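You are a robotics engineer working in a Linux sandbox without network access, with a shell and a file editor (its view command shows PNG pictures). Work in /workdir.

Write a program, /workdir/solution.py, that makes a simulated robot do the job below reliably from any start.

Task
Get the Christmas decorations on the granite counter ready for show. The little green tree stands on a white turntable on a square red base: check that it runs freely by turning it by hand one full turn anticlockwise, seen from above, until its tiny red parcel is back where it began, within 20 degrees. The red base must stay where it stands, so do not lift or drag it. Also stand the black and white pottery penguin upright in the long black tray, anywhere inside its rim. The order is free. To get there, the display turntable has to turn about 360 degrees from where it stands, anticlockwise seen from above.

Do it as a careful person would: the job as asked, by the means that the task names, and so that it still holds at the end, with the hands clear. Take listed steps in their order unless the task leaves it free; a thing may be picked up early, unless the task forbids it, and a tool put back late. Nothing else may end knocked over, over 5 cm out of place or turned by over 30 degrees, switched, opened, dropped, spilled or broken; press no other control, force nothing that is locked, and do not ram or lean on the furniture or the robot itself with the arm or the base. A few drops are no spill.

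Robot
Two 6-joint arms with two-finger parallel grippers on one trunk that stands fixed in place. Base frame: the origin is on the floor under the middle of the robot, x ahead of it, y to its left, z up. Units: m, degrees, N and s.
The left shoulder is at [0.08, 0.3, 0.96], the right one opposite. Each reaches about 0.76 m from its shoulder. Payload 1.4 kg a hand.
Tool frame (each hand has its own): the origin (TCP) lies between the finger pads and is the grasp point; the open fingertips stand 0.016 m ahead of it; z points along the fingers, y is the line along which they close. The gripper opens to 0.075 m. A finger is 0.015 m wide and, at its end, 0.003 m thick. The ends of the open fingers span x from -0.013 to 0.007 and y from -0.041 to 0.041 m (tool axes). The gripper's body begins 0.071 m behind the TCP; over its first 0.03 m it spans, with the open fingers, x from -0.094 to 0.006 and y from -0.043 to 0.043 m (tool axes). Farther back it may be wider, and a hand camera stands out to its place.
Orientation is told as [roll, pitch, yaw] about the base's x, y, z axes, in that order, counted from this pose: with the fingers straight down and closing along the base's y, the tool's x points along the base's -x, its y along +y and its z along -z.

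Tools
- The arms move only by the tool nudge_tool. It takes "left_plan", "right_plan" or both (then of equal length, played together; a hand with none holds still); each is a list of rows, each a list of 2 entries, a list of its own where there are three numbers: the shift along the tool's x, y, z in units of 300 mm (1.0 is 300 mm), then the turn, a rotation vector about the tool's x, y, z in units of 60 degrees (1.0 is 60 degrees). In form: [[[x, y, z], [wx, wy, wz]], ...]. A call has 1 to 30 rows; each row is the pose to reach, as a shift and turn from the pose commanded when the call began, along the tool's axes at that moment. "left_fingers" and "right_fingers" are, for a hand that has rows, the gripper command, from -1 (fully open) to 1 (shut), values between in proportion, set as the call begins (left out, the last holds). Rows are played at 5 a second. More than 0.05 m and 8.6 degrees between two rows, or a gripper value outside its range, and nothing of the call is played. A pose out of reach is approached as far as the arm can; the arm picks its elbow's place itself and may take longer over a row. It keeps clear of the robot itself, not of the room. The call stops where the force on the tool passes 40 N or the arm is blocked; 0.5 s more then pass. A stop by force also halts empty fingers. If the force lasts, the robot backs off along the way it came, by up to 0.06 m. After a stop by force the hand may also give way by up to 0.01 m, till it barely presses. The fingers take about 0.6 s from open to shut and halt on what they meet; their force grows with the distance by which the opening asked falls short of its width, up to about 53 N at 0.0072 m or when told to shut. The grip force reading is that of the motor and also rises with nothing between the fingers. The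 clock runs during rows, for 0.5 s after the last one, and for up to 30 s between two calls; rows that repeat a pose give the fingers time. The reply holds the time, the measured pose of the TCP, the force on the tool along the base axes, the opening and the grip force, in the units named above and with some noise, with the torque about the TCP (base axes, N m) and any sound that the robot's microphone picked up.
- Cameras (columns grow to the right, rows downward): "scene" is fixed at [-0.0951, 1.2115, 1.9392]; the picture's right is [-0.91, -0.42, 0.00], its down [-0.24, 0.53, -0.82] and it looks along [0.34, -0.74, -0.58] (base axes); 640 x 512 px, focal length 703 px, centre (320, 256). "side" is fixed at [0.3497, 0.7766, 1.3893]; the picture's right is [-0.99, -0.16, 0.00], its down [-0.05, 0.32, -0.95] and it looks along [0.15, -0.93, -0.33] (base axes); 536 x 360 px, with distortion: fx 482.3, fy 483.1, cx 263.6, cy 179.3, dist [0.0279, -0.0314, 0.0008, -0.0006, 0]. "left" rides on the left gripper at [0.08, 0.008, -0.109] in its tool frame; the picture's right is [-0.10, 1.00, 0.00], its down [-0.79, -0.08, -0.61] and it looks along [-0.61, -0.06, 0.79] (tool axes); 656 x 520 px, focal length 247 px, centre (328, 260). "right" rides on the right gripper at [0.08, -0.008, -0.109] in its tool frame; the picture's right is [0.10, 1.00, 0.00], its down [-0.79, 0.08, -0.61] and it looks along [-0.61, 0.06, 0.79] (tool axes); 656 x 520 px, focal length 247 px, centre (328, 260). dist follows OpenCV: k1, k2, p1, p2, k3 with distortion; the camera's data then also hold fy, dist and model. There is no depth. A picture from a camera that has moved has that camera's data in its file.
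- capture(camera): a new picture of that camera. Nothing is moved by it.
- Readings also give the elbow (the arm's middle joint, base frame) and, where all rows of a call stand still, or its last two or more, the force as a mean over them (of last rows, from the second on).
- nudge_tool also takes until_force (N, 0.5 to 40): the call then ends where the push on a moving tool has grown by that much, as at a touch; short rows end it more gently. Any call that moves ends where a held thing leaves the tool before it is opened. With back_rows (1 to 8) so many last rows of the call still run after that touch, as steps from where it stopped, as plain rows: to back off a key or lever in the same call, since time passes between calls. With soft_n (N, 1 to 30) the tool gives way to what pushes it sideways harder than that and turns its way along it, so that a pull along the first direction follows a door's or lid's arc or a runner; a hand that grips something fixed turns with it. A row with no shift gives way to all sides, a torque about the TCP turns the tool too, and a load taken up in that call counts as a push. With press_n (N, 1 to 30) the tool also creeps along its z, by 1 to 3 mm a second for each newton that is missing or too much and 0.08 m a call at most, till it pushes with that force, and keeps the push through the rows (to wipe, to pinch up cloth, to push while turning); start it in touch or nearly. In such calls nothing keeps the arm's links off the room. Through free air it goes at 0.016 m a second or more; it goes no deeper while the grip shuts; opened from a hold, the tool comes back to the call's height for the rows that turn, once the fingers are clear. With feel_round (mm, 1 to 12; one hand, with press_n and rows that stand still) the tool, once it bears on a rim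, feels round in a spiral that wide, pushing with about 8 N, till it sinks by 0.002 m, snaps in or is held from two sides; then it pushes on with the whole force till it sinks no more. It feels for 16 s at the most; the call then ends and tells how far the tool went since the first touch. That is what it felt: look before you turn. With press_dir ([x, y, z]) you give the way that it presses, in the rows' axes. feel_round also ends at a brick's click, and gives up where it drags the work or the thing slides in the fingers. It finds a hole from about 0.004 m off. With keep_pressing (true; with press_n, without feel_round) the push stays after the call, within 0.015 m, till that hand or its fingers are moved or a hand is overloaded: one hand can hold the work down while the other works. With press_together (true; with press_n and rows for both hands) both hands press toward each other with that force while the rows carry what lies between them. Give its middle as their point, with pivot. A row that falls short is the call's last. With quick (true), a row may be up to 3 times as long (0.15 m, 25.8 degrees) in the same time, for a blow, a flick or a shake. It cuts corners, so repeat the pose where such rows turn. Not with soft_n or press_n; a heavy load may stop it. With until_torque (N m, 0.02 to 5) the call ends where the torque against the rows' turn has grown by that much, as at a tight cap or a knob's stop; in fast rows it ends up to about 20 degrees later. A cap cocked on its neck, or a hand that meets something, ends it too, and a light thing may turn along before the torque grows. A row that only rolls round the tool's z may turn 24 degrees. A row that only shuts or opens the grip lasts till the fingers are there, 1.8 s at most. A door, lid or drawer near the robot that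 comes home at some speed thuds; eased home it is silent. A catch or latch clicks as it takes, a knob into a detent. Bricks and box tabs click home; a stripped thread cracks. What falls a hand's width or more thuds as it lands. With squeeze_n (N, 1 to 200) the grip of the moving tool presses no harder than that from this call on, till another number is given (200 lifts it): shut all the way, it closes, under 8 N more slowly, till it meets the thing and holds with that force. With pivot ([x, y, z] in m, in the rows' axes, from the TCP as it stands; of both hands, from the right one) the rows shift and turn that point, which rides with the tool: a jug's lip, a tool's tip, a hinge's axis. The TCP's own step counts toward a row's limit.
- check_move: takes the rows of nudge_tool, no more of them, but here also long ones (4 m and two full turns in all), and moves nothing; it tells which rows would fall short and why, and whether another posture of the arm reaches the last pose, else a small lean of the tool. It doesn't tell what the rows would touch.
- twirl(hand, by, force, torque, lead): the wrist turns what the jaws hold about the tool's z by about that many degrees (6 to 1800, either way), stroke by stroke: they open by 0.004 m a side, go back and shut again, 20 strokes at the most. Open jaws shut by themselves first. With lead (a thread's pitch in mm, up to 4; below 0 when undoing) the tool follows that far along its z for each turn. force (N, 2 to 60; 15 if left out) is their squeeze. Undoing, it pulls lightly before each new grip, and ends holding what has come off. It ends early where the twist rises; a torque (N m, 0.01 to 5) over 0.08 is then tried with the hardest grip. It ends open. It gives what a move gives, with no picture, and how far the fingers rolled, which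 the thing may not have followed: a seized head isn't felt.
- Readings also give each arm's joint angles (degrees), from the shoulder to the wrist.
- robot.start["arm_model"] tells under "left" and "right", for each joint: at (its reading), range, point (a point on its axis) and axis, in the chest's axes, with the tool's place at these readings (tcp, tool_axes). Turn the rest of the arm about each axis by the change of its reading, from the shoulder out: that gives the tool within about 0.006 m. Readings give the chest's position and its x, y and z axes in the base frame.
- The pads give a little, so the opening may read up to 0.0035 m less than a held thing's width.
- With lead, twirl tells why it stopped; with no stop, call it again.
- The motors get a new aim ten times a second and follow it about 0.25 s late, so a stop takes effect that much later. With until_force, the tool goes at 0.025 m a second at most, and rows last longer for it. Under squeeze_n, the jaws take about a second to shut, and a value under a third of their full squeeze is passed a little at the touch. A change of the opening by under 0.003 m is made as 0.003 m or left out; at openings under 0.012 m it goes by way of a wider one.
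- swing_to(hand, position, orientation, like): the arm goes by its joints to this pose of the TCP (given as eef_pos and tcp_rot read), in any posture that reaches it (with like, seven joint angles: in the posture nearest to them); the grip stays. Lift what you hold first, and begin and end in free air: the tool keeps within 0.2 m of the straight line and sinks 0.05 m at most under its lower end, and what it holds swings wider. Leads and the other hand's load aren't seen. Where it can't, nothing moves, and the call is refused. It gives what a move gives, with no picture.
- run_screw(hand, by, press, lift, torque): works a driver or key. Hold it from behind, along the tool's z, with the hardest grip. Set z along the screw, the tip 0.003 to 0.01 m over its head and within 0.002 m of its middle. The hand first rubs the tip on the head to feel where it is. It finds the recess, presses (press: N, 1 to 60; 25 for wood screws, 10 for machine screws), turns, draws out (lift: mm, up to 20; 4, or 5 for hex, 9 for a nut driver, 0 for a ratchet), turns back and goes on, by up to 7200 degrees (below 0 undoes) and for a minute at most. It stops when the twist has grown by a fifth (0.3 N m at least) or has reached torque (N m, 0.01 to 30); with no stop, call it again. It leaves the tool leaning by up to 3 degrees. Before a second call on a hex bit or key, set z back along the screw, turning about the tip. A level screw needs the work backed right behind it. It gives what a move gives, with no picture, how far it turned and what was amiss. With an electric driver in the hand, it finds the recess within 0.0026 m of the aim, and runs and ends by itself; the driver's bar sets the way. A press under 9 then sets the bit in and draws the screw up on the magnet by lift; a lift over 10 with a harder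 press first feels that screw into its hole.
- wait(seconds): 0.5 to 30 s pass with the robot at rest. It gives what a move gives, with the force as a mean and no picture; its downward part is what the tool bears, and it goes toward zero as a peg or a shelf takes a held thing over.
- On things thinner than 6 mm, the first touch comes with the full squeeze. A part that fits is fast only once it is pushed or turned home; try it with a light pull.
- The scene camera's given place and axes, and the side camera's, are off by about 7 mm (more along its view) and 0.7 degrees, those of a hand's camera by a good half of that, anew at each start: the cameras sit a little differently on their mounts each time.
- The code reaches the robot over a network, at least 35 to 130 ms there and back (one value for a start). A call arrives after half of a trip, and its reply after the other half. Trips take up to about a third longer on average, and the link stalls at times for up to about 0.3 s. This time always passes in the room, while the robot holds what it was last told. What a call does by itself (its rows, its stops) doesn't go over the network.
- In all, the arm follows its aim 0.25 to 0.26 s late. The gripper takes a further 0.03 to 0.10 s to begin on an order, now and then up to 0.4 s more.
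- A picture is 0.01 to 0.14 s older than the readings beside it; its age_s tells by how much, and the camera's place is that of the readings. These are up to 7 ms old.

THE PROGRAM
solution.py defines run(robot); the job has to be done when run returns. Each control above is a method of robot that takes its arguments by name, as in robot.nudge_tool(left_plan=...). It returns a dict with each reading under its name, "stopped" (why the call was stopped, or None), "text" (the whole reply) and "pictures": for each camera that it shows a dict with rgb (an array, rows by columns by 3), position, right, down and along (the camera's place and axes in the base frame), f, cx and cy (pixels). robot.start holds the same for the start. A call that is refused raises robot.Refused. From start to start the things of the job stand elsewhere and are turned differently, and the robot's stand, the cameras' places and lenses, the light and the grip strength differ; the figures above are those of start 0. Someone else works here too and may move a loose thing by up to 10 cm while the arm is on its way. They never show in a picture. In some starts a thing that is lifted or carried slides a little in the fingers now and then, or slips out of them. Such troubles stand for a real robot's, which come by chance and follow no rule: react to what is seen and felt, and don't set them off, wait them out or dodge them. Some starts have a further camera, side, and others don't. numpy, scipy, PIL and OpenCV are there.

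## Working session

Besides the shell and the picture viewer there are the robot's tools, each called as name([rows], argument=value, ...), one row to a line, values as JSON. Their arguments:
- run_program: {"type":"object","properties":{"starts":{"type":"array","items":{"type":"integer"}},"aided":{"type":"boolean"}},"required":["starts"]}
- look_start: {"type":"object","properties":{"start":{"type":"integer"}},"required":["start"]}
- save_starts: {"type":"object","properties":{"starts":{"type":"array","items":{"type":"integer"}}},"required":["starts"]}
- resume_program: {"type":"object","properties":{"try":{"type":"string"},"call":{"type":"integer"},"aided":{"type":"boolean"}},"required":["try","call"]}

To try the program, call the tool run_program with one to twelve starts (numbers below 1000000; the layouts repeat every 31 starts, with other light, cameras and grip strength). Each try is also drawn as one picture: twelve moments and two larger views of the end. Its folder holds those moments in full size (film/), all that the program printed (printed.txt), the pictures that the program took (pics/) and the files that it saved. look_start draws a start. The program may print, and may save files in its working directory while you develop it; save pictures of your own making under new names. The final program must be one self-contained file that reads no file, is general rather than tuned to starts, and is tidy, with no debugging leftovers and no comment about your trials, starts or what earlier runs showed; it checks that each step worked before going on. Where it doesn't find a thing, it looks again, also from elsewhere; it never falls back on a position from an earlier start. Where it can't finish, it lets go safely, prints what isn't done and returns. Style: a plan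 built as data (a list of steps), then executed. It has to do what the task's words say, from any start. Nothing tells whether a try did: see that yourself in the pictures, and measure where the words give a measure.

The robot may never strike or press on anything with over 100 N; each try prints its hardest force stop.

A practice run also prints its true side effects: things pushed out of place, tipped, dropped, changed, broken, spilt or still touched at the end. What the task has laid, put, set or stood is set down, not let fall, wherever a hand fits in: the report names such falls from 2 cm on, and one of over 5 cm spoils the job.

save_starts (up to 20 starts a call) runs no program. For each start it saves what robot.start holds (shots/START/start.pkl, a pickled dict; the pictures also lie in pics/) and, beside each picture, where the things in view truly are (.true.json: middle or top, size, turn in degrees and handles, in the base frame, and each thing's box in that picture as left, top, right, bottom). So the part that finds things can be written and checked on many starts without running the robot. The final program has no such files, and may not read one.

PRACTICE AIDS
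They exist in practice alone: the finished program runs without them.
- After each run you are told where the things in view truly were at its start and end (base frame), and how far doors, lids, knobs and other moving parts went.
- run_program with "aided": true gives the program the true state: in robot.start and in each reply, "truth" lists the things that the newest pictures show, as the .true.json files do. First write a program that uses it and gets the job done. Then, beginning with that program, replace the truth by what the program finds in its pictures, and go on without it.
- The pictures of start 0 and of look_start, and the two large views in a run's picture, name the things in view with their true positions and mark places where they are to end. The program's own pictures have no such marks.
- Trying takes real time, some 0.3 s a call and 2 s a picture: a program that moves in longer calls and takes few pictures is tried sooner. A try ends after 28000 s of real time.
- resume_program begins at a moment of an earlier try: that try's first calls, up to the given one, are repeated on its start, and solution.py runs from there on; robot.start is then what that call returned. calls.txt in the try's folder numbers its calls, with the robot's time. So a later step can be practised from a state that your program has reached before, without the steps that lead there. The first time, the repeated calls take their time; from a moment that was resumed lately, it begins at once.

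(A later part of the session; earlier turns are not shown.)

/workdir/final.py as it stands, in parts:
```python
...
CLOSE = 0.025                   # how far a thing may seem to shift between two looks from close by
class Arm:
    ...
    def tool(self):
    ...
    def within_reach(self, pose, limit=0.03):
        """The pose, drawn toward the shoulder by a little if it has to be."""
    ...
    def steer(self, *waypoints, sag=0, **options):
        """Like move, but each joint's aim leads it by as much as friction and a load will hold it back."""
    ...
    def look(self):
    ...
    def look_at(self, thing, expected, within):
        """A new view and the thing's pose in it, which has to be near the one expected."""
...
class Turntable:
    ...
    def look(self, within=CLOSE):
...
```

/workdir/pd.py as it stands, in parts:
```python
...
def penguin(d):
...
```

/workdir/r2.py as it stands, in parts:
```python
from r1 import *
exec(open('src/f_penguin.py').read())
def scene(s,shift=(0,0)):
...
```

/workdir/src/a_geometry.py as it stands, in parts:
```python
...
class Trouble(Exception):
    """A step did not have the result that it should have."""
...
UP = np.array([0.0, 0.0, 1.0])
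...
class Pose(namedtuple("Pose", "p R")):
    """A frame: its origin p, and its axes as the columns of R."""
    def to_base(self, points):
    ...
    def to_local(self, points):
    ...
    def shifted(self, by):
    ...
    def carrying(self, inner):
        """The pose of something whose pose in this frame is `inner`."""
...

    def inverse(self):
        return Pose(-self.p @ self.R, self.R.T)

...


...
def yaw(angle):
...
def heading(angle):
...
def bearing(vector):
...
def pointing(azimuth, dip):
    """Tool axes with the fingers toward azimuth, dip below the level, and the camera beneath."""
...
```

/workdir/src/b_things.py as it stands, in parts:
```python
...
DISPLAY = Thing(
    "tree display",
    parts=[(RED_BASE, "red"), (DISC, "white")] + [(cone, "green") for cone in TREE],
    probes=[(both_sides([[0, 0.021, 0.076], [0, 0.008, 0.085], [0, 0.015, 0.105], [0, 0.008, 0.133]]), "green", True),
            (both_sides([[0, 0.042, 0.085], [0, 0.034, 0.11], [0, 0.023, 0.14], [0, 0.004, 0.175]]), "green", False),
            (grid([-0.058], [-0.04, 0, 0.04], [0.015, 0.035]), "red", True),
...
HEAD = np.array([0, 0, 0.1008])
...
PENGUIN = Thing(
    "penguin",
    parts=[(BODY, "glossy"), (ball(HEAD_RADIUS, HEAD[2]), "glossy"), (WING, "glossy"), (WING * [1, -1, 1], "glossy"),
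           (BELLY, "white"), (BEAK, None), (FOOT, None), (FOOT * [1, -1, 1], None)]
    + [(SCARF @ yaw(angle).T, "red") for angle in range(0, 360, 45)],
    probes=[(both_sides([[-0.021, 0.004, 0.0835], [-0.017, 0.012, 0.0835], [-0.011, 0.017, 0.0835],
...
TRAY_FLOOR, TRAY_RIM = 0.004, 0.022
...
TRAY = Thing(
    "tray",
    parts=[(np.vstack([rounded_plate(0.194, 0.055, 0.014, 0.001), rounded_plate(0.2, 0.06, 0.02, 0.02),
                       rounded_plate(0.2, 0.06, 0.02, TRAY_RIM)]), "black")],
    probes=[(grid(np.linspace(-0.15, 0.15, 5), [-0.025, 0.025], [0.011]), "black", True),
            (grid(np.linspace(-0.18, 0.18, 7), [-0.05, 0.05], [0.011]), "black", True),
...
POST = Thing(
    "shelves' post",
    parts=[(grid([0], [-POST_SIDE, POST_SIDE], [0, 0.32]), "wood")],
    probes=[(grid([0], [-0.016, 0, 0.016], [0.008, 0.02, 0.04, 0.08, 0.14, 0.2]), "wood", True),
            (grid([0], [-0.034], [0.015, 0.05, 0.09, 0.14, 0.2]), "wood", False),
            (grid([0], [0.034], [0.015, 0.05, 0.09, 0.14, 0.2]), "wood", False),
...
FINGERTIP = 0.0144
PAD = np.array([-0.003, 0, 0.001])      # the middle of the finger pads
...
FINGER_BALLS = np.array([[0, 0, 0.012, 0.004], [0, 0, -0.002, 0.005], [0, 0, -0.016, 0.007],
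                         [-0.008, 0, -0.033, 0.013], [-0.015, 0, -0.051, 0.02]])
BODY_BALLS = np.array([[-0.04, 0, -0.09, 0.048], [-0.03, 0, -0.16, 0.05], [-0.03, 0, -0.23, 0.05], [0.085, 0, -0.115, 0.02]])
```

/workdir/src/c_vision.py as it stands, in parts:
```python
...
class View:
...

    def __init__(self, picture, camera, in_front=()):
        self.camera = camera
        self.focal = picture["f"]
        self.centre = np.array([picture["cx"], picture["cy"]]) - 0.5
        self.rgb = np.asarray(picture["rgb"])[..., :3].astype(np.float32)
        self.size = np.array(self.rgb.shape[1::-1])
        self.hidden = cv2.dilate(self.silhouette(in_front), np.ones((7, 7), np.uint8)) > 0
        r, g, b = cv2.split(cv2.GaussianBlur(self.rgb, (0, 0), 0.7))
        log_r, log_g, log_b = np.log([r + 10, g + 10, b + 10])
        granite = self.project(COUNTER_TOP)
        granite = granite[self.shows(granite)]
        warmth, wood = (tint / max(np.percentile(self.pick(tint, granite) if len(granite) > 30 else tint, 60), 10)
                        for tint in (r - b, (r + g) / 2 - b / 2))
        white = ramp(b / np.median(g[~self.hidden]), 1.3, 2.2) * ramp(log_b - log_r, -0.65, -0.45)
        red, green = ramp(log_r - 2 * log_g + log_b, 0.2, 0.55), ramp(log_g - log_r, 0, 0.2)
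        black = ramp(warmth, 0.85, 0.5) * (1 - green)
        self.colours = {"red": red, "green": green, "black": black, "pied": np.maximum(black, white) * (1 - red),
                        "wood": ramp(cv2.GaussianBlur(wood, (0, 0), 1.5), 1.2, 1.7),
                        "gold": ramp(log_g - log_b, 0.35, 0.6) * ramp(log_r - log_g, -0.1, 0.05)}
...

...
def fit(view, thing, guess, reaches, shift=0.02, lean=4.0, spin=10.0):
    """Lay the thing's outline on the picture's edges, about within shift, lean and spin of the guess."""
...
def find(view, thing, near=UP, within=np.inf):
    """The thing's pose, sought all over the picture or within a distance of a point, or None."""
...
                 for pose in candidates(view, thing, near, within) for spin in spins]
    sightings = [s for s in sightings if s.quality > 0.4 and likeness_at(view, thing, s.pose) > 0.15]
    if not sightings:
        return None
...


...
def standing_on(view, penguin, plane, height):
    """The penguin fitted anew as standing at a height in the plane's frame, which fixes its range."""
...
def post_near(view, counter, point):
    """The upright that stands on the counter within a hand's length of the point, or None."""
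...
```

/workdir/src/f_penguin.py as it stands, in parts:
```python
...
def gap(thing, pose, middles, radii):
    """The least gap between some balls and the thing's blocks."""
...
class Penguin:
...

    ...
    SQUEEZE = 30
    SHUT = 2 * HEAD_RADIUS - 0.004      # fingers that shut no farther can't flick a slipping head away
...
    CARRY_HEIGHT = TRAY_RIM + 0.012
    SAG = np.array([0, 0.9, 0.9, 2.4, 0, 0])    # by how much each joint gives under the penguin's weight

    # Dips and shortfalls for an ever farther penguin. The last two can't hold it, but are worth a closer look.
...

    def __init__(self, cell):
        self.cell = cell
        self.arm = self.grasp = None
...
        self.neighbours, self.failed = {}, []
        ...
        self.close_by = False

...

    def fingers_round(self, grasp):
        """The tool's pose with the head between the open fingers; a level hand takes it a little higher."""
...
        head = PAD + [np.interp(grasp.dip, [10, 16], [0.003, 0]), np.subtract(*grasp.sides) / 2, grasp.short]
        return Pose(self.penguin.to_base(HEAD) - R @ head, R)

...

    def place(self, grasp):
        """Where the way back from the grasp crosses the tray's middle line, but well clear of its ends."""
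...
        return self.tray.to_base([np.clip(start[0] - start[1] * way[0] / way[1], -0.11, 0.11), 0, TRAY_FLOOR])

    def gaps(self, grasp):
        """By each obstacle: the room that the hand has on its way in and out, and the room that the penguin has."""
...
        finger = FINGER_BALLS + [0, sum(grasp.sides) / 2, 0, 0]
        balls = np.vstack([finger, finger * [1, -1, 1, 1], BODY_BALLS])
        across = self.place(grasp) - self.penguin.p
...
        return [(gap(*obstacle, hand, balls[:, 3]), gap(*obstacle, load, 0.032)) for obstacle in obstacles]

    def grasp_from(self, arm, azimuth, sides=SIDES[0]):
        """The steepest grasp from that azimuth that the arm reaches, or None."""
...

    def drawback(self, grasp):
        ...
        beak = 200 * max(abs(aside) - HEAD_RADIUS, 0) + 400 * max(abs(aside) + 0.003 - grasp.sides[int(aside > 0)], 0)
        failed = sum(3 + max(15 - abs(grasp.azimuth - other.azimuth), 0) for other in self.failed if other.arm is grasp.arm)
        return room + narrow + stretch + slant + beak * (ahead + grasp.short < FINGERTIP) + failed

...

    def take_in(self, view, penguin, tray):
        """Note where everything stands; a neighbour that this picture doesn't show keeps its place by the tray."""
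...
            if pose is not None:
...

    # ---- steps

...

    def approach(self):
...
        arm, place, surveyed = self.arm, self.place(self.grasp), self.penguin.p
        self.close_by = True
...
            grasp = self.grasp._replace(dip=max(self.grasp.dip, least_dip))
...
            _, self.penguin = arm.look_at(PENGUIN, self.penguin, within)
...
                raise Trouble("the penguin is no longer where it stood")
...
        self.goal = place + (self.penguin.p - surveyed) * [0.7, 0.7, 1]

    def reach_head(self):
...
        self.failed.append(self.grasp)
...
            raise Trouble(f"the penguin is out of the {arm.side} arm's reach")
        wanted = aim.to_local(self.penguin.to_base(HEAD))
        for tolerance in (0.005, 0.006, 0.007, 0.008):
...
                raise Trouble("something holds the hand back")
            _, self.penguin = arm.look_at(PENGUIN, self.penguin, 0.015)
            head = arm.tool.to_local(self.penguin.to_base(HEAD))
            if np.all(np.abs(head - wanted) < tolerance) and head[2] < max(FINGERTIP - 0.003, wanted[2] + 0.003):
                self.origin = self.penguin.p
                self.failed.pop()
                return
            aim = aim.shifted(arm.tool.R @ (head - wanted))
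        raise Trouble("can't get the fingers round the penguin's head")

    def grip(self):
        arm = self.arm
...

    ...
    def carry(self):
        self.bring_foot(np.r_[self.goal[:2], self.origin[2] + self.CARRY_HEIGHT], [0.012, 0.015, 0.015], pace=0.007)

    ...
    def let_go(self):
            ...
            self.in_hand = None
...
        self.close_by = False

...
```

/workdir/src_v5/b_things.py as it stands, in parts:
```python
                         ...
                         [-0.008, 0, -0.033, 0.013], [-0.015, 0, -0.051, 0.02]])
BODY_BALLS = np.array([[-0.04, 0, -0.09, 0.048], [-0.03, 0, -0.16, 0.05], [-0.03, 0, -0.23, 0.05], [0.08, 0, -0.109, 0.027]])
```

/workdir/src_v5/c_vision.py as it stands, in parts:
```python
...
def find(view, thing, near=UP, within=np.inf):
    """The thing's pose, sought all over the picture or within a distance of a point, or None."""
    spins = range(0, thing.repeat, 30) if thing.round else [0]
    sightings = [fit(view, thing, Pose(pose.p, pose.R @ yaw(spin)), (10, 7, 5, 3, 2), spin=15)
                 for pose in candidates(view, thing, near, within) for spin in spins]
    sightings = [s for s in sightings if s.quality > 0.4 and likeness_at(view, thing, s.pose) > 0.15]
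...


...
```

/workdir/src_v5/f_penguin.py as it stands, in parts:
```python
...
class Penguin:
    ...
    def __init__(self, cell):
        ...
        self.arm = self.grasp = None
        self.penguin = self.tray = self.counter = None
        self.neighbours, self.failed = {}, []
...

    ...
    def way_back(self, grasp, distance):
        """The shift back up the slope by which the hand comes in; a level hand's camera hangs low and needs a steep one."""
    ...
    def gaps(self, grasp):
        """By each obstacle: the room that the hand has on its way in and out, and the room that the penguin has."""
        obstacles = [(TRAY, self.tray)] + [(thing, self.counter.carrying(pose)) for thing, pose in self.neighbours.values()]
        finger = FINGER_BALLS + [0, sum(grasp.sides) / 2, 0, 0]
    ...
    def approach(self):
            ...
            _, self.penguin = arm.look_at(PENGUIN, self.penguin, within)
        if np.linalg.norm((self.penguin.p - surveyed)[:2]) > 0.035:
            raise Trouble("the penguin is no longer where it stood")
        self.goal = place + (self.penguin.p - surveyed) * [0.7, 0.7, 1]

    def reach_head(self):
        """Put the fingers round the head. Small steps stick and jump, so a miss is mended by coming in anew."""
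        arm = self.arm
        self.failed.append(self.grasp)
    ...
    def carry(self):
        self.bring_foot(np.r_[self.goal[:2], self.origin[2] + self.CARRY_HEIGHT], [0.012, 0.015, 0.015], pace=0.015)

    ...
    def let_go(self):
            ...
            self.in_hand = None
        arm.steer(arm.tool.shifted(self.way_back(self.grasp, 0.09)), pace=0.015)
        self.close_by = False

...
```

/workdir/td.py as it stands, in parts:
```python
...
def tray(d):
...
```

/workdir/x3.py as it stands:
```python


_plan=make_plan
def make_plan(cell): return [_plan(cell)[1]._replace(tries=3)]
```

```bash
cd /workdir && python - <<'E'
import re
def sub(path,old,new):
    s=open(path).read(); assert s.count(old)==1,(path,old,s.count(old)); open(path,'w').write(s.replace(old,new))
sub('src/c_vision.py','''    spins = range(0, thing.repeat, 30) if thing.round else [0]
    sightings = [fit(view, thing, Pose(pose.p, pose.R @ yaw(spin)), (10, 7, 5, 3, 2), spin=15)
''','''    spins, reaches = (range(0, thing.repeat, 30), (10, 7, 5, 3, 2)) if thing.round else ([0], (16, 12, 9, 6, 4, 3, 2))
    sightings = [fit(view, thing, Pose(pose.p, pose.R @ yaw(spin)), reaches, spin=15)
''')
sub('src/b_things.py','[0.08, 0, -0.109, 0.027]','[0.085, 0, -0.115, 0.02]')
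sub('src/a_geometry.py','''    def inverse(self):
        return Pose(-self.p @ self.R, self.R.T)
''','''    def inverse(self):
        return Pose(-self.p @ self.R, self.R.T)

    def squared(self):
        """The frame, turned about its own z axis to face the way that the robot does."""
        return Pose(self.p, self.R @ yaw(-bearing(self.R[:, 0])))
''')
f='src/f_penguin.py'
s=open(f).read()
a=s.index('    # Dips and shortfalls'); b=s.index('    def __init__')
s=s[:a]+'''    # Dips and shortfalls for an ever farther penguin. The last two can't hold it, but are worth a closer look.
    STRETCHES = [(22, 0), (19, 0), (16, 0), (13, 0), (13, 0.004), (11, 0.005), (10, 0.007), (8, 0.008), (6, 0.009),
                 (4, 0.011), (3, FINGERTIP), (3, 0.022), (3, 0.035)]

'''+s[b:]
s=s.replace('''    CARRY_HEIGHT = TRAY_RIM + 0.012
''','''    HOVER = 0.037                       # how far above their hold the open fingers pass over the head
    CARRY_HEIGHT = TRAY_RIM + 0.012
''')
a=s.index('    def fingers_round'); b=s.index('    def grasp_from')
s=s[:a]+'''    def fingers_round(self, grasp):
        """The tool's pose with the head between the open fingers; a level hand takes it a little higher."""
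        R = self.penguin.squared().R @ pointing(grasp.azimuth, grasp.dip)
        head = PAD + [np.interp(grasp.dip, [10, 16], [0.003, 0]), np.subtract(*grasp.sides) / 2, grasp.short]
        return Pose(self.penguin.to_base(HEAD) - R @ head, R)

    def way_in(self, grasp):
        """The stages before the hold, as shifts from it: the hand comes in high, wide of its tight side, and then down."""
        wide = grasp.sides[1] - grasp.sides[0]
        stages = np.array([[-0.11, wide, 0.06], [-0.05, wide, self.HOVER], [0, wide, self.HOVER], [0, 0, self.HOVER]])
        return stages @ (self.penguin.squared().R @ yaw(grasp.azimuth)).T

    def place(self, grasp):
        """Where the way back from the grasp crosses the tray's middle line, but well clear of its ends."""
        start, way = self.tray.to_local(self.penguin.p), heading(grasp.azimuth) @ self.tray.R
        return self.tray.to_base([np.clip(start[0] - start[1] * way[0] / way[1], -0.11, 0.11), 0, TRAY_FLOOR])

    def gaps(self, grasp):
        """By each obstacle: the room that the hand has on its way in and out, and the room that the penguin has."""
        obstacles = [(TRAY, self.tray)] + [(thing, self.tray.squared().carrying(pose)) for thing, pose in self.neighbours.values()]
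        finger = FINGER_BALLS + [0, sum(grasp.sides) / 2, 0, 0]
        balls = np.vstack([finger, finger * [1, -1, 1, 1], BODY_BALLS])
        across = self.place(grasp) - self.penguin.p
        stages = [*self.way_in(grasp), np.zeros(3)]
        way_in = np.linspace(stages[:-1], stages[1:], 5).reshape(-1, 3)
        way_out = np.array([share * across + self.CARRY_HEIGHT * UP for share in np.linspace(0.2, 1, 5)] + [across])
        hand = self.fingers_round(grasp).to_base(balls[:, :3]) + np.vstack([way_in, way_out])[:, None]
        load = self.penguin.p + 0.04 * UP + way_out
        return [(gap(*obstacle, hand, balls[:, 3]), gap(*obstacle, load, 0.032)) for obstacle in obstacles]

'''+s[b:]
a=s.index('    def take_in'); b=s.index('    # ---- steps')
s=s[:a]+'''    def take_in(self, view, penguin, tray):
        """Note where everything stands; a neighbour that this picture doesn't show keeps its place by the tray."""
        counter = tray.squared()
        self.tray, self.penguin = tray, standing_on(view, penguin, counter, 0)
        for thing, pose in ((DISPLAY, find(view, DISPLAY)), (POST, post_near(view, counter, self.penguin.p))):
            if pose is not None:
                self.neighbours[thing.name] = thing, counter.inverse().carrying(pose)

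'''+s[b:]
s=s.replace("self.penguin = self.tray = self.counter = None","self.penguin = self.tray = None")
a=s.index('    def approach'); b=s.index('    def grip')
s=s[:a]+'''    def approach(self):
        """Come up over the head in stages, keeping grasp and goal in step with where the readings put the penguin."""
        arm, place, surveyed = self.arm, self.place(self.grasp), self.penguin.p
        self.close_by = True
        for stage, (least_dip, within) in enumerate([(20, 0.045), (0, CLOSE), (0, 0.018)]):
            grasp = self.grasp._replace(dip=max(self.grasp.dip, least_dip))
            arm.steer(self.fingers_round(grasp).shifted(self.way_in(grasp)[stage]), opening=sum(grasp.sides), pace=0.015)
            _, self.penguin = arm.look_at(PENGUIN, self.penguin, within)
            if np.linalg.norm((self.penguin.p - surveyed)[:2]) > 0.04:
                raise Trouble("the penguin is no longer where it stood")
            self.grasp = self.grasp_from(arm, grasp.azimuth, grasp.sides) or grasp._replace(dip=3, short=0.035)
        self.goal = place + (self.penguin.p - surveyed) * [0.7, 0.7, 1]

    def reach_head(self):
        """Lower the fingers round the head. Small steps stick and jump, so a miss is mended by coming down anew."""
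        arm, aim = self.arm, self.fingers_round(self.grasp)
        self.failed.append(self.grasp)
        if self.grasp.short > FINGERTIP:
            raise Trouble(f"the penguin is out of the {arm.side} arm's reach")
        wanted = aim.to_local(self.penguin.to_base(HEAD))
        for tolerance in (0.005, 0.006, 0.007, 0.008):
            arm.steer(aim.shifted(self.way_in(self.grasp)[-1]), aim, pace=0.008)
            if np.linalg.norm(arm.within_reach(aim).p - arm.tool.p) > 0.016:
                raise Trouble("something holds the hand back")
            _, self.penguin = arm.look_at(PENGUIN, self.penguin, 0.015)
            head = arm.tool.to_local(self.penguin.to_base(HEAD))
            if np.all(np.abs(head - wanted) < tolerance) and head[2] < max(FINGERTIP - 0.003, wanted[2] + 0.003):
                self.origin = self.penguin.p
                self.failed.pop()
                return
            aim = aim.shifted(arm.tool.R @ (head - wanted))
        raise Trouble("can't get the fingers round the penguin's head")

'''+s[b:]
s=s.replace("[0.012, 0.015, 0.015], pace=0.015)","[0.012, 0.015, 0.015], pace=0.007)")
s=s.replace('''        arm.steer(arm.tool.shifted(self.way_back(self.grasp, 0.09)), pace=0.015)
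''','''        above = arm.tool.shifted(self.HOVER * UP)
        arm.steer(above, above.shifted(0.02 * UP - 0.06 * heading(self.grasp.azimuth)), pace=0.012)
''')
open(f,'w').write(s)
s=open('dev.py').read().replace("self.counter.carrying","self.tray.squared().carrying"); open('dev.py','w').write(s)
E
sh mk.sh x3.py; grep -n "counter\b" src/f_penguin.py; cat r2.py
```

```text
102:        counter = tray.squared()
103:        self.tray, self.penguin = tray, standing_on(view, penguin, counter, 0)
104:        for thing, pose in ((DISPLAY, find(view, DISPLAY)), (POST, post_near(view, counter, self.penguin.p))):
106:                self.neighbours[thing.name] = thing, counter.inverse().carrying(pose)
111:        """Look over the counter, then again from closer with the hand that will take the penguin."""
from r1 import *
exec(open('src/f_penguin.py').read())
def scene(s,shift=(0,0)):
    T=geo.truth(s); k='near cupboard left door'
    d=np.array(T[k]['centre'][:2])-[.493,.448] if k in T else np.array(T['left stocking holder']['centre'][:2])-[.245,-.49]
    P=Penguin(cell); at=lambda n,o=0:Pose(np.r_[T[n]['centre'][:2],.934],yaw(T[n]['yaw']+o))
    P.tray=at('long black tray'); P.counter=Pose(P.tray.p,np.eye(3)); P.penguin=at('pottery penguin',-90).shifted(np.r_[shift,0])
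    for th,p in((DISPLAY,at('turning tree display')),(POST,Pose(np.r_[d+[.686,-.0675],.934],np.eye(3)))): P.neighbours[th.name]=th,P.counter.inverse().carrying(p)
    return P
def show(P,tag):
    t=time.process_time(); post=P.counter.carrying(P.neighbours[POST.name][1]).p-P.penguin.p
    try: P.choose_grasp([cell.left,cell.right])
    except Trouble: print(tag,P.penguin.p[:2].round(3),'OUT OF REACH'); return
    g=P.grasp; print(tag,P.penguin.p[:2].round(3),'post',post[:2].round(3),g.arm.side,'az',g.azimuth,'dip',g.dip,'short',g.short,'gaps',(1000*np.array(P.gaps(g))).round().T.ravel(),'sides',g.sides,'place %.2f'%P.tray.to_local(P.place(g))[0],'t %.1f'%(time.process_time()-t))
if __name__=='__main__':
    for s in range(31): show(scene(s),s)
    show(scene(5,(.056,.017)),'5m'); P=scene(21); P.penguin=Pose(np.array([.801,-.11,.934]),P.penguin.R); show(P,'21m'); show(scene(30,(.039,-.086)),'30m'); show(scene(26,(.047,.047)),'26m'); show(scene(2,(.071,-.007)),'2m'); show(scene(7,(.024,.095)),'7m'); show(scene(16,(-.007,.092)),'16m')
```

```bash
cd /workdir && python - <<'E'
def sub(path,old,new):
    s=open(path).read(); assert s.count(old)==1,(path,old,s.count(old)); open(path,'w').write(s.replace(old,new))
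f='src/f_penguin.py'
sub(f,'''        self.close_by = True
        for stage''','''        self.close_by = True
        self.failed.append((self.grasp, surveyed))
        for stage''')
sub(f,'''[:2]) > 0.04:
                raise Trouble("the penguin is no longer where it stood")
            self.grasp = self.grasp_from(arm, grasp.azimuth, grasp.sides) or grasp._replace(dip=3, short=0.035)
''','''[:2]) > 0.035:
                raise Trouble("the penguin is no longer where it stood")
            grasp = self.grasp_from(arm, grasp.azimuth, grasp.sides)
            if grasp is None or stage == 2 and grasp.short > FINGERTIP:
                raise Trouble(f"the penguin is out of the {arm.side} arm's reach")
            self.grasp = grasp
''')
sub(f,'''        self.failed.append(self.grasp)
        if self.grasp.short > FINGERTIP:
            raise Trouble(f"the penguin is out of the {arm.side} arm's reach")
''','')
sub(f,'''for other in self.failed if other.arm is grasp.arm)''','''for other, where in self.failed
                     if other.arm is grasp.arm and np.linalg.norm(where - self.penguin.p) < 0.04)''')
s=open('r2.py').read().replace("P.counter=Pose(P.tray.p,np.eye(3)); ","").replace("P.counter","P.tray.squared()"); open('r2.py','w').write(s)
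E
sh mk.sh x3.py; python r2.py
```

```text
0 [ 0.682 -0.059] post [ 0.004 -0.109] right az 6 dip 22 short 0 gaps [ 39. 113.  36.   8. 129.  53.] sides (0.0375, 0.0375) place 0.06 t 1.0
1 [ 0.648 -0.027] post [ 0.038 -0.041] left az -30 dip 22 short 0 gaps [ 30.  90.  37.   8. 136.  25.] sides (0.0375, 0.0375) place -0.07 t 1.2
2 [ 0.675 -0.042] post [ 0.011 -0.075] right az 0 dip 22 short 0 gaps [ 35. 125.  10.   8. 141.  27.] sides (0.0375, 0.0375) place -0.07 t 1.0
3 [0.669 0.001] post [ 0.017 -0.118] left az -24 dip 22 short 0 gaps [ 39. 112.  55.   8. 144.  79.] sides (0.0375, 0.0375) place -0.07 t 1.1
4 [0.675 0.027] post [ 0.011 -0.094] left az -24 dip 22 short 0 gaps [ 39.  74.  31.   8. 101.  54.] sides (0.0375, 0.0375) place -0.11 t 1.1
5 [ 0.683 -0.006] post [ 0.003 -0.062] left az -42 dip 19 short 0 gaps [ 20.  24.  10.   8. 101.  22.] sides (0.0375, 0.0375) place -0.11 t 1.1
6 [0.678 0.005] post [ 0.008 -0.073] left az -30 dip 22 short 0 gaps [ 39.  60.  12.   8. 101.  34.] sides (0.0375, 0.0375) place -0.11 t 1.1
7 [ 0.727 -0.164] post [ 0.009 -0.054] right az -30 dip 11 short 0.005 gaps [ 16.  35.  11.   8. 101.  14.] sides (0.0375, 0.0375) place -0.11 t 0.8
8 [ 0.686 -0.092] post [ 0.    -0.076] right az 0 dip 22 short 0 gaps [ 39. 210.   9.   8. 229.  24.] sides (0.0375, 0.0375) place 0.05 t 0.8
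9 [ 0.686 -0.08 ] post [ 0.    -0.188] right az 0 dip 22 short 0 gaps [ 39. 115. 111.   8. 129. 133.] sides (0.0375, 0.0375) place -0.08 t 1.0
10 [ 0.686 -0.007] post [ 0.    -0.061] left az -6 dip 16 short 0 gaps [ 24. 136.   8.   8. 158.  12.] sides (0.024, 0.0375) place -0.07 t 1.1
11 [ 0.673 -0.154] post [ 0.013 -0.114] right az 0 dip 22 short 0 gaps [ 34. 106.  48.   8. 120.  63.] sides (0.0375, 0.0375) place -0.09 t 0.8
12 [ 0.685 -0.123] post [ 0.001 -0.145] right az 12 dip 22 short 0 gaps [ 39. 106.  60.   8. 120.  85.] sides (0.0375, 0.0375) place -0.07 t 0.6
13 [0.721 0.054] post [ 0.015 -0.172] left az -18 dip 19 short 0 gaps [ 13.  81. 103.   8. 142. 111.] sides (0.0375, 0.0375) place 0.11 t 1.0
14 [0.686 0.021] post [ 0.    -0.088] left az -24 dip 22 short 0 gaps [ 33. 110.  23.   8. 137.  49.] sides (0.0375, 0.0375) place 0.04 t 1.2
15 [ 0.678 -0.039] post [ 0.008 -0.078] right az 6 dip 22 short 0 gaps [ 38. 242.  12.   8. 261.  26.] sides (0.0375, 0.0375) place 0.06 t 1.0
16 [0.668 0.09 ] post [ 0.018 -0.208] left az 0 dip 22 short 0 gaps [ 31.  69. 136.   8.  85. 151.] sides (0.0375, 0.0375) place -0.11 t 1.0
17 [ 0.648 -0.118] post [0.038 0.001] right az 0 dip 22 short 0 gaps [ 22. 173.  21.   8. 192.  18.] sides (0.0375, 0.0375) place -0.02 t 1.0
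18 [ 0.68  -0.033] post [ 0.006 -0.084] right az 0 dip 22 short 0 gaps [ 39. 187.  19.   8. 206.  34.] sides (0.0375, 0.0375) place -0.00 t 1.0
19 [ 0.677 -0.034] post [ 0.009 -0.134] right az 0 dip 22 short 0 gaps [ 37. 129.  65.   8. 145.  81.] sides (0.0375, 0.0375) place -0.07 t 1.0
20 [ 0.689 -0.13 ] post [-0.003 -0.138] right az 12 dip 22 short 0 gaps [ 39. 126.  52.   8. 141.  77.] sides (0.0375, 0.0375) place -0.05 t 0.6
21 [ 0.729 -0.127] post [ 0.007 -0.091] right az -6 dip 19 short 0 gaps [ 31. 142.  25.   8. 163.  42.] sides (0.0375, 0.0375) place -0.05 t 0.6
22 [ 0.668 -0.05 ] post [ 0.018 -0.067] left az -30 dip 19 short 0 gaps [ 31.  90.  18.   8. 136.  35.] sides (0.0375, 0.0375) place -0.08 t 0.8
23 [ 0.688 -0.072] post [-0.002 -0.196] right az 18 dip 22 short 0 gaps [ 39.  94. 103.   8. 105. 129.] sides (0.0375, 0.0375) place -0.08 t 0.7
24 [ 0.708 -0.114] post [0.028 0.046] right az 42 dip 22 short 0 gaps [ 30. 188.  34.   8. 215.  33.] sides (0.0375, 0.0375) place 0.09 t 0.6
25 [ 0.739 -0.152] post [-0.003 -0.066] right az 0 dip 19 short 0 gaps [ 31. 185.  12.   8. 205.  13.] sides (0.024, 0.0375) place -0.01 t 0.6
26 [ 0.738 -0.011] post [-0.002 -0.057] left az -24 dip 10 short 0.007 gaps [ 10. 128.   5.   8. 173.  18.] sides (0.024, 0.0375) place -0.05 t 0.6
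27 [0.655 0.019] post [ 0.031 -0.087] left az -24 dip 22 short 0 gaps [ 30.  75.  35.   8. 101.  53.] sides (0.0375, 0.0375) place -0.11 t 0.8
28 [0.676 0.068] post [ 0.01  -0.136] left az -18 dip 22 short 0 gaps [ 39.  67.  70.   8. 101.  86.] sides (0.0375, 0.0375) place -0.11 t 0.8
29 [ 0.648 -0.06 ] post [ 0.038 -0.008] right az 0 dip 22 short 0 gaps [ 22. 174.  18.   8. 193.  18.] sides (0.0375, 0.0375) place -0.02 t 0.8
30 [ 0.67  -0.129] post [0.016 0.062] right az 24 dip 22 short 0 gaps [ 39. 252.  11.   8. 270.  26.] sides (0.0375, 0.0375) place 0.10 t 0.7
5m [0.739 0.011] post [-0.053 -0.078] left az -36 dip 10 short 0.007 gaps [  5.  16.  18.   8. 101.  31.] sides (0.0375, 0.0375) place -0.11 t 0.6
21m [ 0.801 -0.11 ] post [-0.065 -0.108] right az 12 dip 4 short 0.011 gaps [ -8. 163.  10.   8. 183.  35.] sides (0.0375, 0.0375) place -0.01 t 0.4
30m [ 0.709 -0.215] post [-0.023  0.148] right az 6 dip 22 short 0 gaps [ 33. 305.  73.   8. 321.  87.] sides (0.0375, 0.0375) place 0.11 t 0.5
26m [0.785 0.036] post [-0.049 -0.104] left az -24 dip 3 short 0.0144 gaps [ -5.  72.  51.   8. 110.  64.] sides (0.029, 0.0375) place -0.11 t 0.4
2m [ 0.746 -0.049] post [-0.06  -0.068] left az -30 dip 3 short 0.0144 gaps [  2.  21.  18.   8. 101.  22.] sides (0.029, 0.0375) place -0.11 t 0.6
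7m [ 0.751 -0.069] post [-0.015 -0.149] right az 12 dip 13 short 0.004 gaps [20. 52. 60.  8. 69. 77.] sides (0.0375, 0.0375) place -0.11 t 0.6
16m [0.661 0.182] post [ 0.025 -0.3  ] left az 30 dip 22 short 0 gaps [ 36.  18. 160.   8.  12. 174.] sides (0.0375, 0.0375) place -0.11 t 0.6
```

run_program(starts=[26,5,7,10,25,29,13,6], aided=true)

```text
start 26: the program ran to its end; ended at 142 s after 41 calls; force stops 0; side effects: none; picture: runs/018_start26/film.png
truly, at the start (base frame, m): display turntable middle [0.6, 0.331, 1.014], turned to 0.0 degrees (shut 0.0, open 360.0); pottery penguin middle [0.738, -0.011, 0.994], turned -157.0 degrees; black tray top [0.59, 0.008, 0.938], turned -89.0 degrees; turning tree display middle [0.6, 0.332, 0.959], turned -90.0 degrees; turning display switch middle [0.595, 0.395, 0.958], slid to 0.0 (shut 0.0, open 0.01); left stocking holder middle [0.295, -0.49, 0.893], turned -90.0 degrees; stocking loop middle [0.26, -0.491, 0.844], turned -91.0 degrees; long black tray middle [0.59, 0.008, 0.945], turned -89.0 degrees; tall cookie tin middle [0.65, 0.577, 1.048], turned -90.0 degrees; left christmas stocking middle [0.262, -0.488, 0.558], its own corners [[0.299, -0.392, 0.457], [0.246, -0.53, 0.342], [0.217, -0.602, 0.735], [0.262, -0.488, 0.821]], 20% lying open; near cupboard left door middle [0.543, 0.448, 0.509], turned to 0.0 degrees (shut 0.0, open 88.0); near cupboard right door middle [0.543, -0.07, 0.509], turned to 0.0 degrees (shut 0.0, open 88.0)
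truly, at the end (base frame, m): display turntable middle [0.6, 0.331, 1.014], turned to 0.0 degrees (shut 0.0, open 360.0); pottery penguin middle [0.738, -0.011, 0.994], turned -157.0 degrees; black tray top [0.59, 0.008, 0.938], turned -89.0 degrees; left stocking holder middle [0.295, -0.49, 0.893], turned -90.0 degrees; turning tree display middle [0.6, 0.332, 0.959], turned -90.0 degrees; turning display switch middle [0.595, 0.395, 0.958], slid to 0.0 (shut 0.0, open 0.01); stocking loop middle [0.26, -0.491, 0.844], turned -91.0 degrees; long black tray middle [0.59, 0.008, 0.945], turned -89.0 degrees
truly, parts that move: display turntable turns from 0 (shut) to 360 (open) degrees: 0 at the start, 0 to 0 on the way, 0 at the end; turning display switch slides from 0 (shut) to 10 (open) mm: 0 at the start, 0 to 0 on the way, 0 at the end; near cupboard left door turns from 0 (shut) to 88 (open) degrees: 0 at the start, 0 to 0 on the way, 0 at the end; near cupboard right door turns from 0 (shut) to 88 (open) degrees: 0 at the start, 0 to 0 on the way, 0 at the end
Approach: the penguin is no longer where it stood.
Approach: the penguin is no longer where it stood.
Approach: the penguin is no longer where it stood.
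Not done: stand the penguin in the tray.

start 5: the program ran to its end; ended at 160 s after 56 calls; force stops 0; side effects: none; picture: runs/018_start5/film.png
truly, at the start (base frame, m): display turntable middle [0.55, 0.257, 1.014], turned to 0.0 degrees (shut 0.0, open 360.0); pottery penguin middle [0.683, -0.006, 0.994], turned -171.0 degrees; black tray top [0.55, -0.057, 0.938], turned -90.0 degrees; left stocking holder middle [0.245, -0.49, 0.893], turned -90.0 degrees; turning display switch middle [0.545, 0.321, 0.958], slid to 0.0 (shut 0.0, open 0.01); turning tree display middle [0.55, 0.258, 0.959], turned -90.0 degrees; stocking loop middle [0.21, -0.491, 0.844], turned -91.0 degrees; long black tray middle [0.55, -0.057, 0.945], turned -90.0 degrees; tall cookie tin middle [0.6, 0.503, 1.048], turned -90.0 degrees; left christmas stocking middle [0.212, -0.488, 0.558], its own corners [[0.249, -0.392, 0.457], [0.196, -0.53, 0.342], [0.167, -0.602, 0.735], [0.212, -0.488, 0.821]], 20% lying open; near cupboard left door middle [0.493, 0.448, 0.509], turned to 0.0 degrees (shut 0.0, open 88.0)
truly, at the end (base frame, m): display turntable middle [0.55, 0.257, 1.014], turned to 0.0 degrees (shut 0.0, open 360.0); pottery penguin middle [0.547, 0.051, 0.998], turned -171.0 degrees; black tray top [0.55, -0.057, 0.938], turned -90.0 degrees; turning tree display middle [0.55, 0.258, 0.959], turned -90.0 degrees; turning display switch middle [0.545, 0.321, 0.958], slid to 0.0 (shut 0.0, open 0.01); long black tray middle [0.55, -0.057, 0.945], turned -90.0 degrees; left stocking holder middle [0.245, -0.49, 0.893], turned -90.0 degrees; stocking loop middle [0.21, -0.491, 0.844], turned -91.0 degrees; tall cookie tin middle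 [0.6, 0.503, 1.048], turned -90.0 degrees; cookie tin lid middle [0.6, 0.503, 1.155], turned -90.0 degrees
truly, parts that move: display turntable turns from 0 (shut) to 360 (open) degrees: 0 at the start, 0 to 0 on the way, 0 at the end; turning display switch slides from 0 (shut) to 10 (open) mm: 0 at the start, 0 to 0 on the way, 0 at the end; near cupboard left door turns from 0 (shut) to 88 (open) degrees: 0 at the start, 0 to 0 on the way, 0 at the end
Reach head: can't get the fingers round the penguin's head.
The penguin stands in the tray, 3 mm from its middle line.

start 7: the program ran to its end; ended at 168 s after 57 calls; force stops 0; side effects: none; picture: runs/018_start7/film.png
truly, at the start (base frame, m): display turntable middle [0.6, 0.079, 1.014], turned to 0.0 degrees (shut 0.0, open 360.0); pottery penguin middle [0.727, -0.164, 0.994], turned -98.0 degrees; black tray top [0.6, -0.235, 0.938], turned -90.0 degrees; long black tray middle [0.6, -0.235, 0.945], turned -90.0 degrees; tall cookie tin middle [0.65, 0.325, 1.048], turned -90.0 degrees; turning tree display middle [0.6, 0.08, 0.959], turned -90.0 degrees; left stocking holder middle [0.295, -0.64, 0.893], turned -90.0 degrees; stocking loop middle [0.26, -0.641, 0.844], turned -91.0 degrees; cookie tin lid middle [0.65, 0.325, 1.155], turned -90.0 degrees; large pine cone middle [0.445, -0.685, 1.011], turned -90.0 degrees; near cupboard left door middle [0.543, 0.298, 0.509], turned to 0.0 degrees (shut 0.0, open 88.0); near cupboard right door middle [0.543, -0.22, 0.509], turned to 0.0 degrees (shut 0.0, open 88.0)
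truly, at the end (base frame, m): display turntable middle [0.6, 0.079, 1.014], turned to 0.0 degrees (shut 0.0, open 360.0); pottery penguin middle [0.736, -0.151, 0.994], turned -142.0 degrees; black tray top [0.6, -0.235, 0.938], turned -90.0 degrees; tall cookie tin middle [0.65, 0.325, 1.048], turned -90.0 degrees; long black tray middle [0.6, -0.235, 0.945], turned -90.0 degrees; turning tree display middle [0.6, 0.08, 0.959], turned -90.0 degrees; cookie tin lid middle [0.65, 0.325, 1.155], turned -90.0 degrees; near cupboard left door middle [0.543, 0.298, 0.509], turned to 0.0 degrees (shut 0.0, open 88.0); left stocking holder middle [0.295, -0.64, 0.893], turned -90.0 degrees
truly, parts that move: display turntable turns from 0 (shut) to 360 (open) degrees: 0 at the start, 0 to 0 on the way, 0 at the end; near cupboard left door turns from 0 (shut) to 88 (open) degrees: 0 at the start, 0 to 0 on the way, 0 at the end; near cupboard right door turns from 0 (shut) to 88 (open) degrees: 0 at the start, 0 to 0 on the way, 0 at the end
Lift: the right arm fell short (stopped in row 7 (right hand): the held thing left the tool; the commanded pose is now the measured one).
Lift: the right arm fell short (stopped in row 7 (right hand): the held thing left the tool; the commanded pose is now the measured one).
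Lift: the right arm fell short (stopped in row 7 (right hand): the held thing left the tool; the commanded pose is now the measured one).
Not done: stand the penguin in the tray.

start 10: the program ran to its end; ended at 138 s after 51 calls; force stops 0; side effects: none; picture: runs/018_start10/film.png
truly, at the start (base frame, m): display turntable middle [0.55, 0.268, 1.014], turned to 0.0 degrees (shut 0.0, open 360.0); pottery penguin middle [0.686, -0.007, 0.994], turned 142.0 degrees; black tray top [0.545, -0.06, 0.938], turned -94.0 degrees; left stocking holder middle [0.245, -0.49, 0.893], turned -90.0 degrees; turning display switch middle [0.545, 0.332, 0.958], slid to 0.0 (shut 0.0, open 0.01); turning tree display middle [0.55, 0.269, 0.959], turned -90.0 degrees; long black tray middle [0.545, -0.06, 0.945], turned -94.0 degrees; tall cookie tin middle [0.6, 0.514, 1.048], turned -90.0 degrees; left christmas stocking middle [0.212, -0.488, 0.558], its own corners [[0.249, -0.392, 0.457], [0.196, -0.53, 0.342], [0.167, -0.602, 0.735], [0.212, -0.488, 0.821]], 20% lying open; near cupboard left door middle [0.493, 0.448, 0.509], turned to 0.0 degrees (shut 0.0, open 88.0)
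truly, at the end (base frame, m): display turntable middle [0.55, 0.268, 1.014], turned to 0.0 degrees (shut 0.0, open 360.0); pottery penguin middle [0.567, 0.027, 0.998], turned 133.0 degrees; black tray top [0.545, -0.06, 0.938], turned -94.0 degrees; turning tree display middle [0.55, 0.269, 0.959], turned -90.0 degrees; turning display switch middle [0.545, 0.332, 0.958], slid to 0.0 (shut 0.0, open 0.01); long black tray middle [0.545, -0.06, 0.945], turned -94.0 degrees; left stocking holder middle [0.245, -0.49, 0.893], turned -90.0 degrees; tall cookie tin middle [0.6, 0.514, 1.048], turned -90.0 degrees; cookie tin lid middle [0.6, 0.514, 1.155], turned -90.0 degrees
truly, parts that move: display turntable turns from 0 (shut) to 360 (open) degrees: 0 at the start, 0 to 0 on the way, 0 at the end; turning display switch slides from 0 (shut) to 10 (open) mm: 0 at the start, 0 to 0 on the way, 0 at the end; near cupboard left door turns from 0 (shut) to 88 (open) degrees: 0 at the start, 0 to 0 on the way, 0 at the end
Approach: the penguin is no longer where it stood.
The penguin stands in the tray, 13 mm from its middle line.

start 25: the program ran to its end; ended at 81 s after 29 calls; force stops 0; side effects: none; picture: runs/018_start25/film.png
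truly, at the start (base frame, m): display turntable middle [0.6, 0.156, 1.014], turned to 0.0 degrees (shut 0.0, open 360.0); pottery penguin middle [0.739, -0.152, 0.994], turned 169.0 degrees; black tray top [0.6, -0.158, 0.938], turned -90.0 degrees; turning display switch middle [0.595, 0.22, 0.958], slid to 0.0 (shut 0.0, open 0.01); long black tray middle [0.6, -0.158, 0.945], turned -90.0 degrees; turning tree display middle [0.6, 0.157, 0.959], turned -90.0 degrees; tall cookie tin middle [0.65, 0.402, 1.048], turned -90.0 degrees; left stocking holder middle [0.295, -0.64, 0.893], turned -90.0 degrees; stocking loop middle [0.26, -0.641, 0.844], turned -91.0 degrees; cookie tin lid middle [0.65, 0.402, 1.155], turned -90.0 degrees; near cupboard left door middle [0.543, 0.298, 0.509], turned to 0.0 degrees (shut 0.0, open 88.0); near cupboard right door middle [0.543, -0.22, 0.509], turned to 0.0 degrees (shut 0.0, open 88.0)
truly, at the end (base frame, m): display turntable middle [0.6, 0.156, 1.014], turned to 0.0 degrees (shut 0.0, open 360.0); pottery penguin middle [0.605, -0.18, 0.998], turned 169.0 degrees; turning display switch middle [0.595, 0.22, 0.958], slid to 0.0 (shut 0.0, open 0.01); turning tree display middle [0.6, 0.157, 0.959], turned -90.0 degrees; long black tray middle [0.6, -0.158, 0.945], turned -90.0 degrees; tall cookie tin middle [0.65, 0.402, 1.048], turned -90.0 degrees; cookie tin lid middle [0.65, 0.402, 1.155], turned -90.0 degrees; near cupboard left door middle [0.543, 0.298, 0.509], turned to 0.0 degrees (shut 0.0, open 88.0); left stocking holder middle [0.295, -0.64, 0.893], turned -90.0 degrees
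truly, parts that move: display turntable turns from 0 (shut) to 360 (open) degrees: 0 at the start, 0 to 0 on the way, 0 at the end; turning display switch slides from 0 (shut) to 10 (open) mm: 0 at the start, 0 to 0 on the way, 0 at the end; near cupboard left door turns from 0 (shut) to 88 (open) degrees: 0 at the start, 0 to 0 on the way, 0 at the end; near cupboard right door turns from 0 (shut) to 88 (open) degrees: 0 at the start, 0 to 0 on the way, 0 at the end
The penguin stands in the tray, 2 mm from its middle line.

start 29: the program ran to its end; ended at 85 s after 32 calls; force stops 0; side effects: none; picture: runs/018_start29/film.png
truly, at the start (base frame, m): display turntable middle [0.55, 0.236, 1.014], turned to 0.0 degrees (shut 0.0, open 360.0); pottery penguin middle [0.648, -0.06, 0.994], turned -120.0 degrees; black tray top [0.55, -0.078, 0.938], turned -90.0 degrees; left stocking holder middle [0.245, -0.49, 0.893], turned -90.0 degrees; turning display switch middle [0.545, 0.3, 0.958], slid to 0.0 (shut 0.0, open 0.01); turning tree display middle [0.55, 0.237, 0.959], turned -90.0 degrees; stocking loop middle [0.21, -0.491, 0.844], turned -91.0 degrees; long black tray middle [0.55, -0.078, 0.945], turned -90.0 degrees; tall cookie tin middle [0.6, 0.482, 1.048], turned -90.0 degrees; left christmas stocking middle [0.212, -0.488, 0.558], its own corners [[0.249, -0.392, 0.457], [0.196, -0.53, 0.342], [0.167, -0.602, 0.735], [0.212, -0.488, 0.821]], 20% lying open; cookie tin lid middle [0.6, 0.482, 1.155], turned -90.0 degrees; near cupboard left door middle [0.493, 0.448, 0.509], turned to 0.0 degrees (shut 0.0, open 88.0)
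truly, at the end (base frame, m): display turntable middle [0.55, 0.236, 1.014], turned to 0.0 degrees (shut 0.0, open 360.0); pottery penguin middle [0.544, -0.07, 0.998], turned -120.0 degrees; black tray top [0.55, -0.078, 0.938], turned -90.0 degrees; turning display switch middle [0.545, 0.3, 0.958], slid to 0.0 (shut 0.0, open 0.01); turning tree display middle [0.55, 0.237, 0.959], turned -90.0 degrees; long black tray middle [0.55, -0.078, 0.945], turned -90.0 degrees; left stocking holder middle [0.245, -0.49, 0.893], turned -90.0 degrees; stocking loop middle [0.21, -0.491, 0.844], turned -91.0 degrees; tall cookie tin middle [0.6, 0.482, 1.048], turned -90.0 degrees; cookie tin lid middle [0.6, 0.482, 1.155], turned -90.0 degrees; near cupboard left door middle [0.493, 0.448, 0.509], turned to 0.0 degrees (shut 0.0, open 88.0)
truly, parts that move: display turntable turns from 0 (shut) to 360 (open) degrees: 0 at the start, 0 to 0 on the way, 0 at the end; turning display switch slides from 0 (shut) to 10 (open) mm: 0 at the start, 0 to 0 on the way, 0 at the end; near cupboard left door turns from 0 (shut) to 88 (open) degrees: 0 at the start, 0 to 0 on the way, 0 at the end
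The penguin stands in the tray, 6 mm from its middle line.

start 13: the program ran to its end; ended at 146 s after 51 calls; force stops 0; side effects: none; picture: runs/018_start13/film.png
truly, at the start (base frame, m): display turntable middle [0.6, 0.289, 1.014], turned to 0.0 degrees (shut 0.0, open 360.0); pottery penguin middle [0.721, 0.054, 0.994], turned -89.0 degrees; black tray top [0.588, -0.1, 0.938], turned 89.0 degrees; turning tree display middle [0.6, 0.29, 0.959], turned -90.0 degrees; turning display switch middle [0.595, 0.353, 0.958], slid to 0.0 (shut 0.0, open 0.01); left stocking holder middle [0.295, -0.54, 0.893], turned -90.0 degrees; stocking loop middle [0.26, -0.541, 0.844], turned -91.0 degrees; long black tray middle [0.588, -0.1, 0.945], turned 89.0 degrees; tall cookie tin middle [0.65, 0.535, 1.048], turned -90.0 degrees; left christmas stocking middle [0.262, -0.538, 0.558], its own corners [[0.299, -0.442, 0.457], [0.246, -0.58, 0.342], [0.217, -0.652, 0.735], [0.262, -0.538, 0.821]], 20% lying open; near cupboard left door middle [0.543, 0.398, 0.509], turned to 0.0 degrees (shut 0.0, open 88.0); cookie tin lid middle [0.65, 0.535, 1.155], turned -90.0 degrees; near cupboard right door middle [0.543, -0.12, 0.509], turned to 0.0 degrees (shut 0.0, open 88.0)
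truly, at the end (base frame, m): display turntable middle [0.6, 0.289, 1.014], turned to 0.0 degrees (shut 0.0, open 360.0); pottery penguin middle [0.585, 0.011, 0.998], turned -81.0 degrees; black tray top [0.588, -0.1, 0.938], turned 89.0 degrees; turning tree display middle [0.6, 0.29, 0.959], turned -90.0 degrees; turning display switch middle [0.595, 0.353, 0.958], slid to 0.0 (shut 0.0, open 0.01); long black tray middle [0.588, -0.1, 0.945], turned 89.0 degrees; left stocking holder middle [0.295, -0.54, 0.893], turned -90.0 degrees; stocking loop middle [0.26, -0.541, 0.844], turned -91.0 degrees; tall cookie tin middle [0.65, 0.535, 1.048], turned -90.0 degrees
truly, parts that move: display turntable turns from 0 (shut) to 360 (open) degrees: 0 at the start, 0 to 0 on the way, 0 at the end; turning display switch slides from 0 (shut) to 10 (open) mm: 0 at the start, 0 to 0 on the way, 0 at the end; near cupboard left door turns from 0 (shut) to 88 (open) degrees: 0 at the start, 0 to 0 on the way, 0 at the end; near cupboard right door turns from 0 (shut) to 88 (open) degrees: 0 at the start, 0 to 0 on the way, 0 at the end
Approach: the penguin is no longer where it stood.
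The penguin stands in the tray, 6 mm from its middle line.

start 6: the program ran to its end; ended at 146 s after 43 calls; force stops 0; side effects: none; picture: runs/018_start6/film.png
truly, at the start (base frame, m): display turntable middle [0.55, 0.267, 1.014], turned to 0.0 degrees (shut 0.0, open 360.0); pottery penguin middle [0.678, 0.005, 0.994], turned -160.0 degrees; black tray top [0.55, -0.047, 0.938], turned -90.0 degrees; left stocking holder middle [0.245, -0.49, 0.893], turned -90.0 degrees; turning display switch middle [0.545, 0.331, 0.958], slid to 0.0 (shut 0.0, open 0.01); turning tree display middle [0.55, 0.268, 0.959], turned -90.0 degrees; stocking loop middle [0.21, -0.491, 0.844], turned -91.0 degrees; long black tray middle [0.55, -0.047, 0.945], turned -90.0 degrees; tall cookie tin middle [0.6, 0.512, 1.048], turned -90.0 degrees; left christmas stocking middle [0.212, -0.488, 0.558], its own corners [[0.249, -0.392, 0.457], [0.196, -0.53, 0.342], [0.167, -0.602, 0.735], [0.212, -0.488, 0.821]], 20% lying open
truly, at the end (base frame, m): display turntable middle [0.55, 0.267, 1.014], turned to 0.0 degrees (shut 0.0, open 360.0); pottery penguin middle [0.678, 0.005, 0.994], turned -160.0 degrees; black tray top [0.55, -0.047, 0.938], turned -90.0 degrees; turning tree display middle [0.55, 0.268, 0.959], turned -90.0 degrees; turning display switch middle [0.545, 0.331, 0.958], slid to 0.0 (shut 0.0, open 0.01); long black tray middle [0.55, -0.047, 0.945], turned -90.0 degrees; left stocking holder middle [0.245, -0.49, 0.893], turned -90.0 degrees; stocking loop middle [0.21, -0.491, 0.844], turned -91.0 degrees; tall cookie tin middle [0.6, 0.512, 1.048], turned -90.0 degrees; cookie tin lid middle [0.6, 0.512, 1.155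], turned -90.0 degrees
truly, parts that move: display turntable turns from 0 (shut) to 360 (open) degrees: 0 at the start, 0 to 0 on the way, 0 at the end; turning display switch slides from 0 (shut) to 10 (open) mm: 0 at the start, 0 to 0 on the way, 0 at the end
Approach: the penguin is no longer where it stood.
Approach: the penguin is no longer where it stood.
Approach: the penguin is no longer where it stood.
Not done: stand the penguin in the tray.
```

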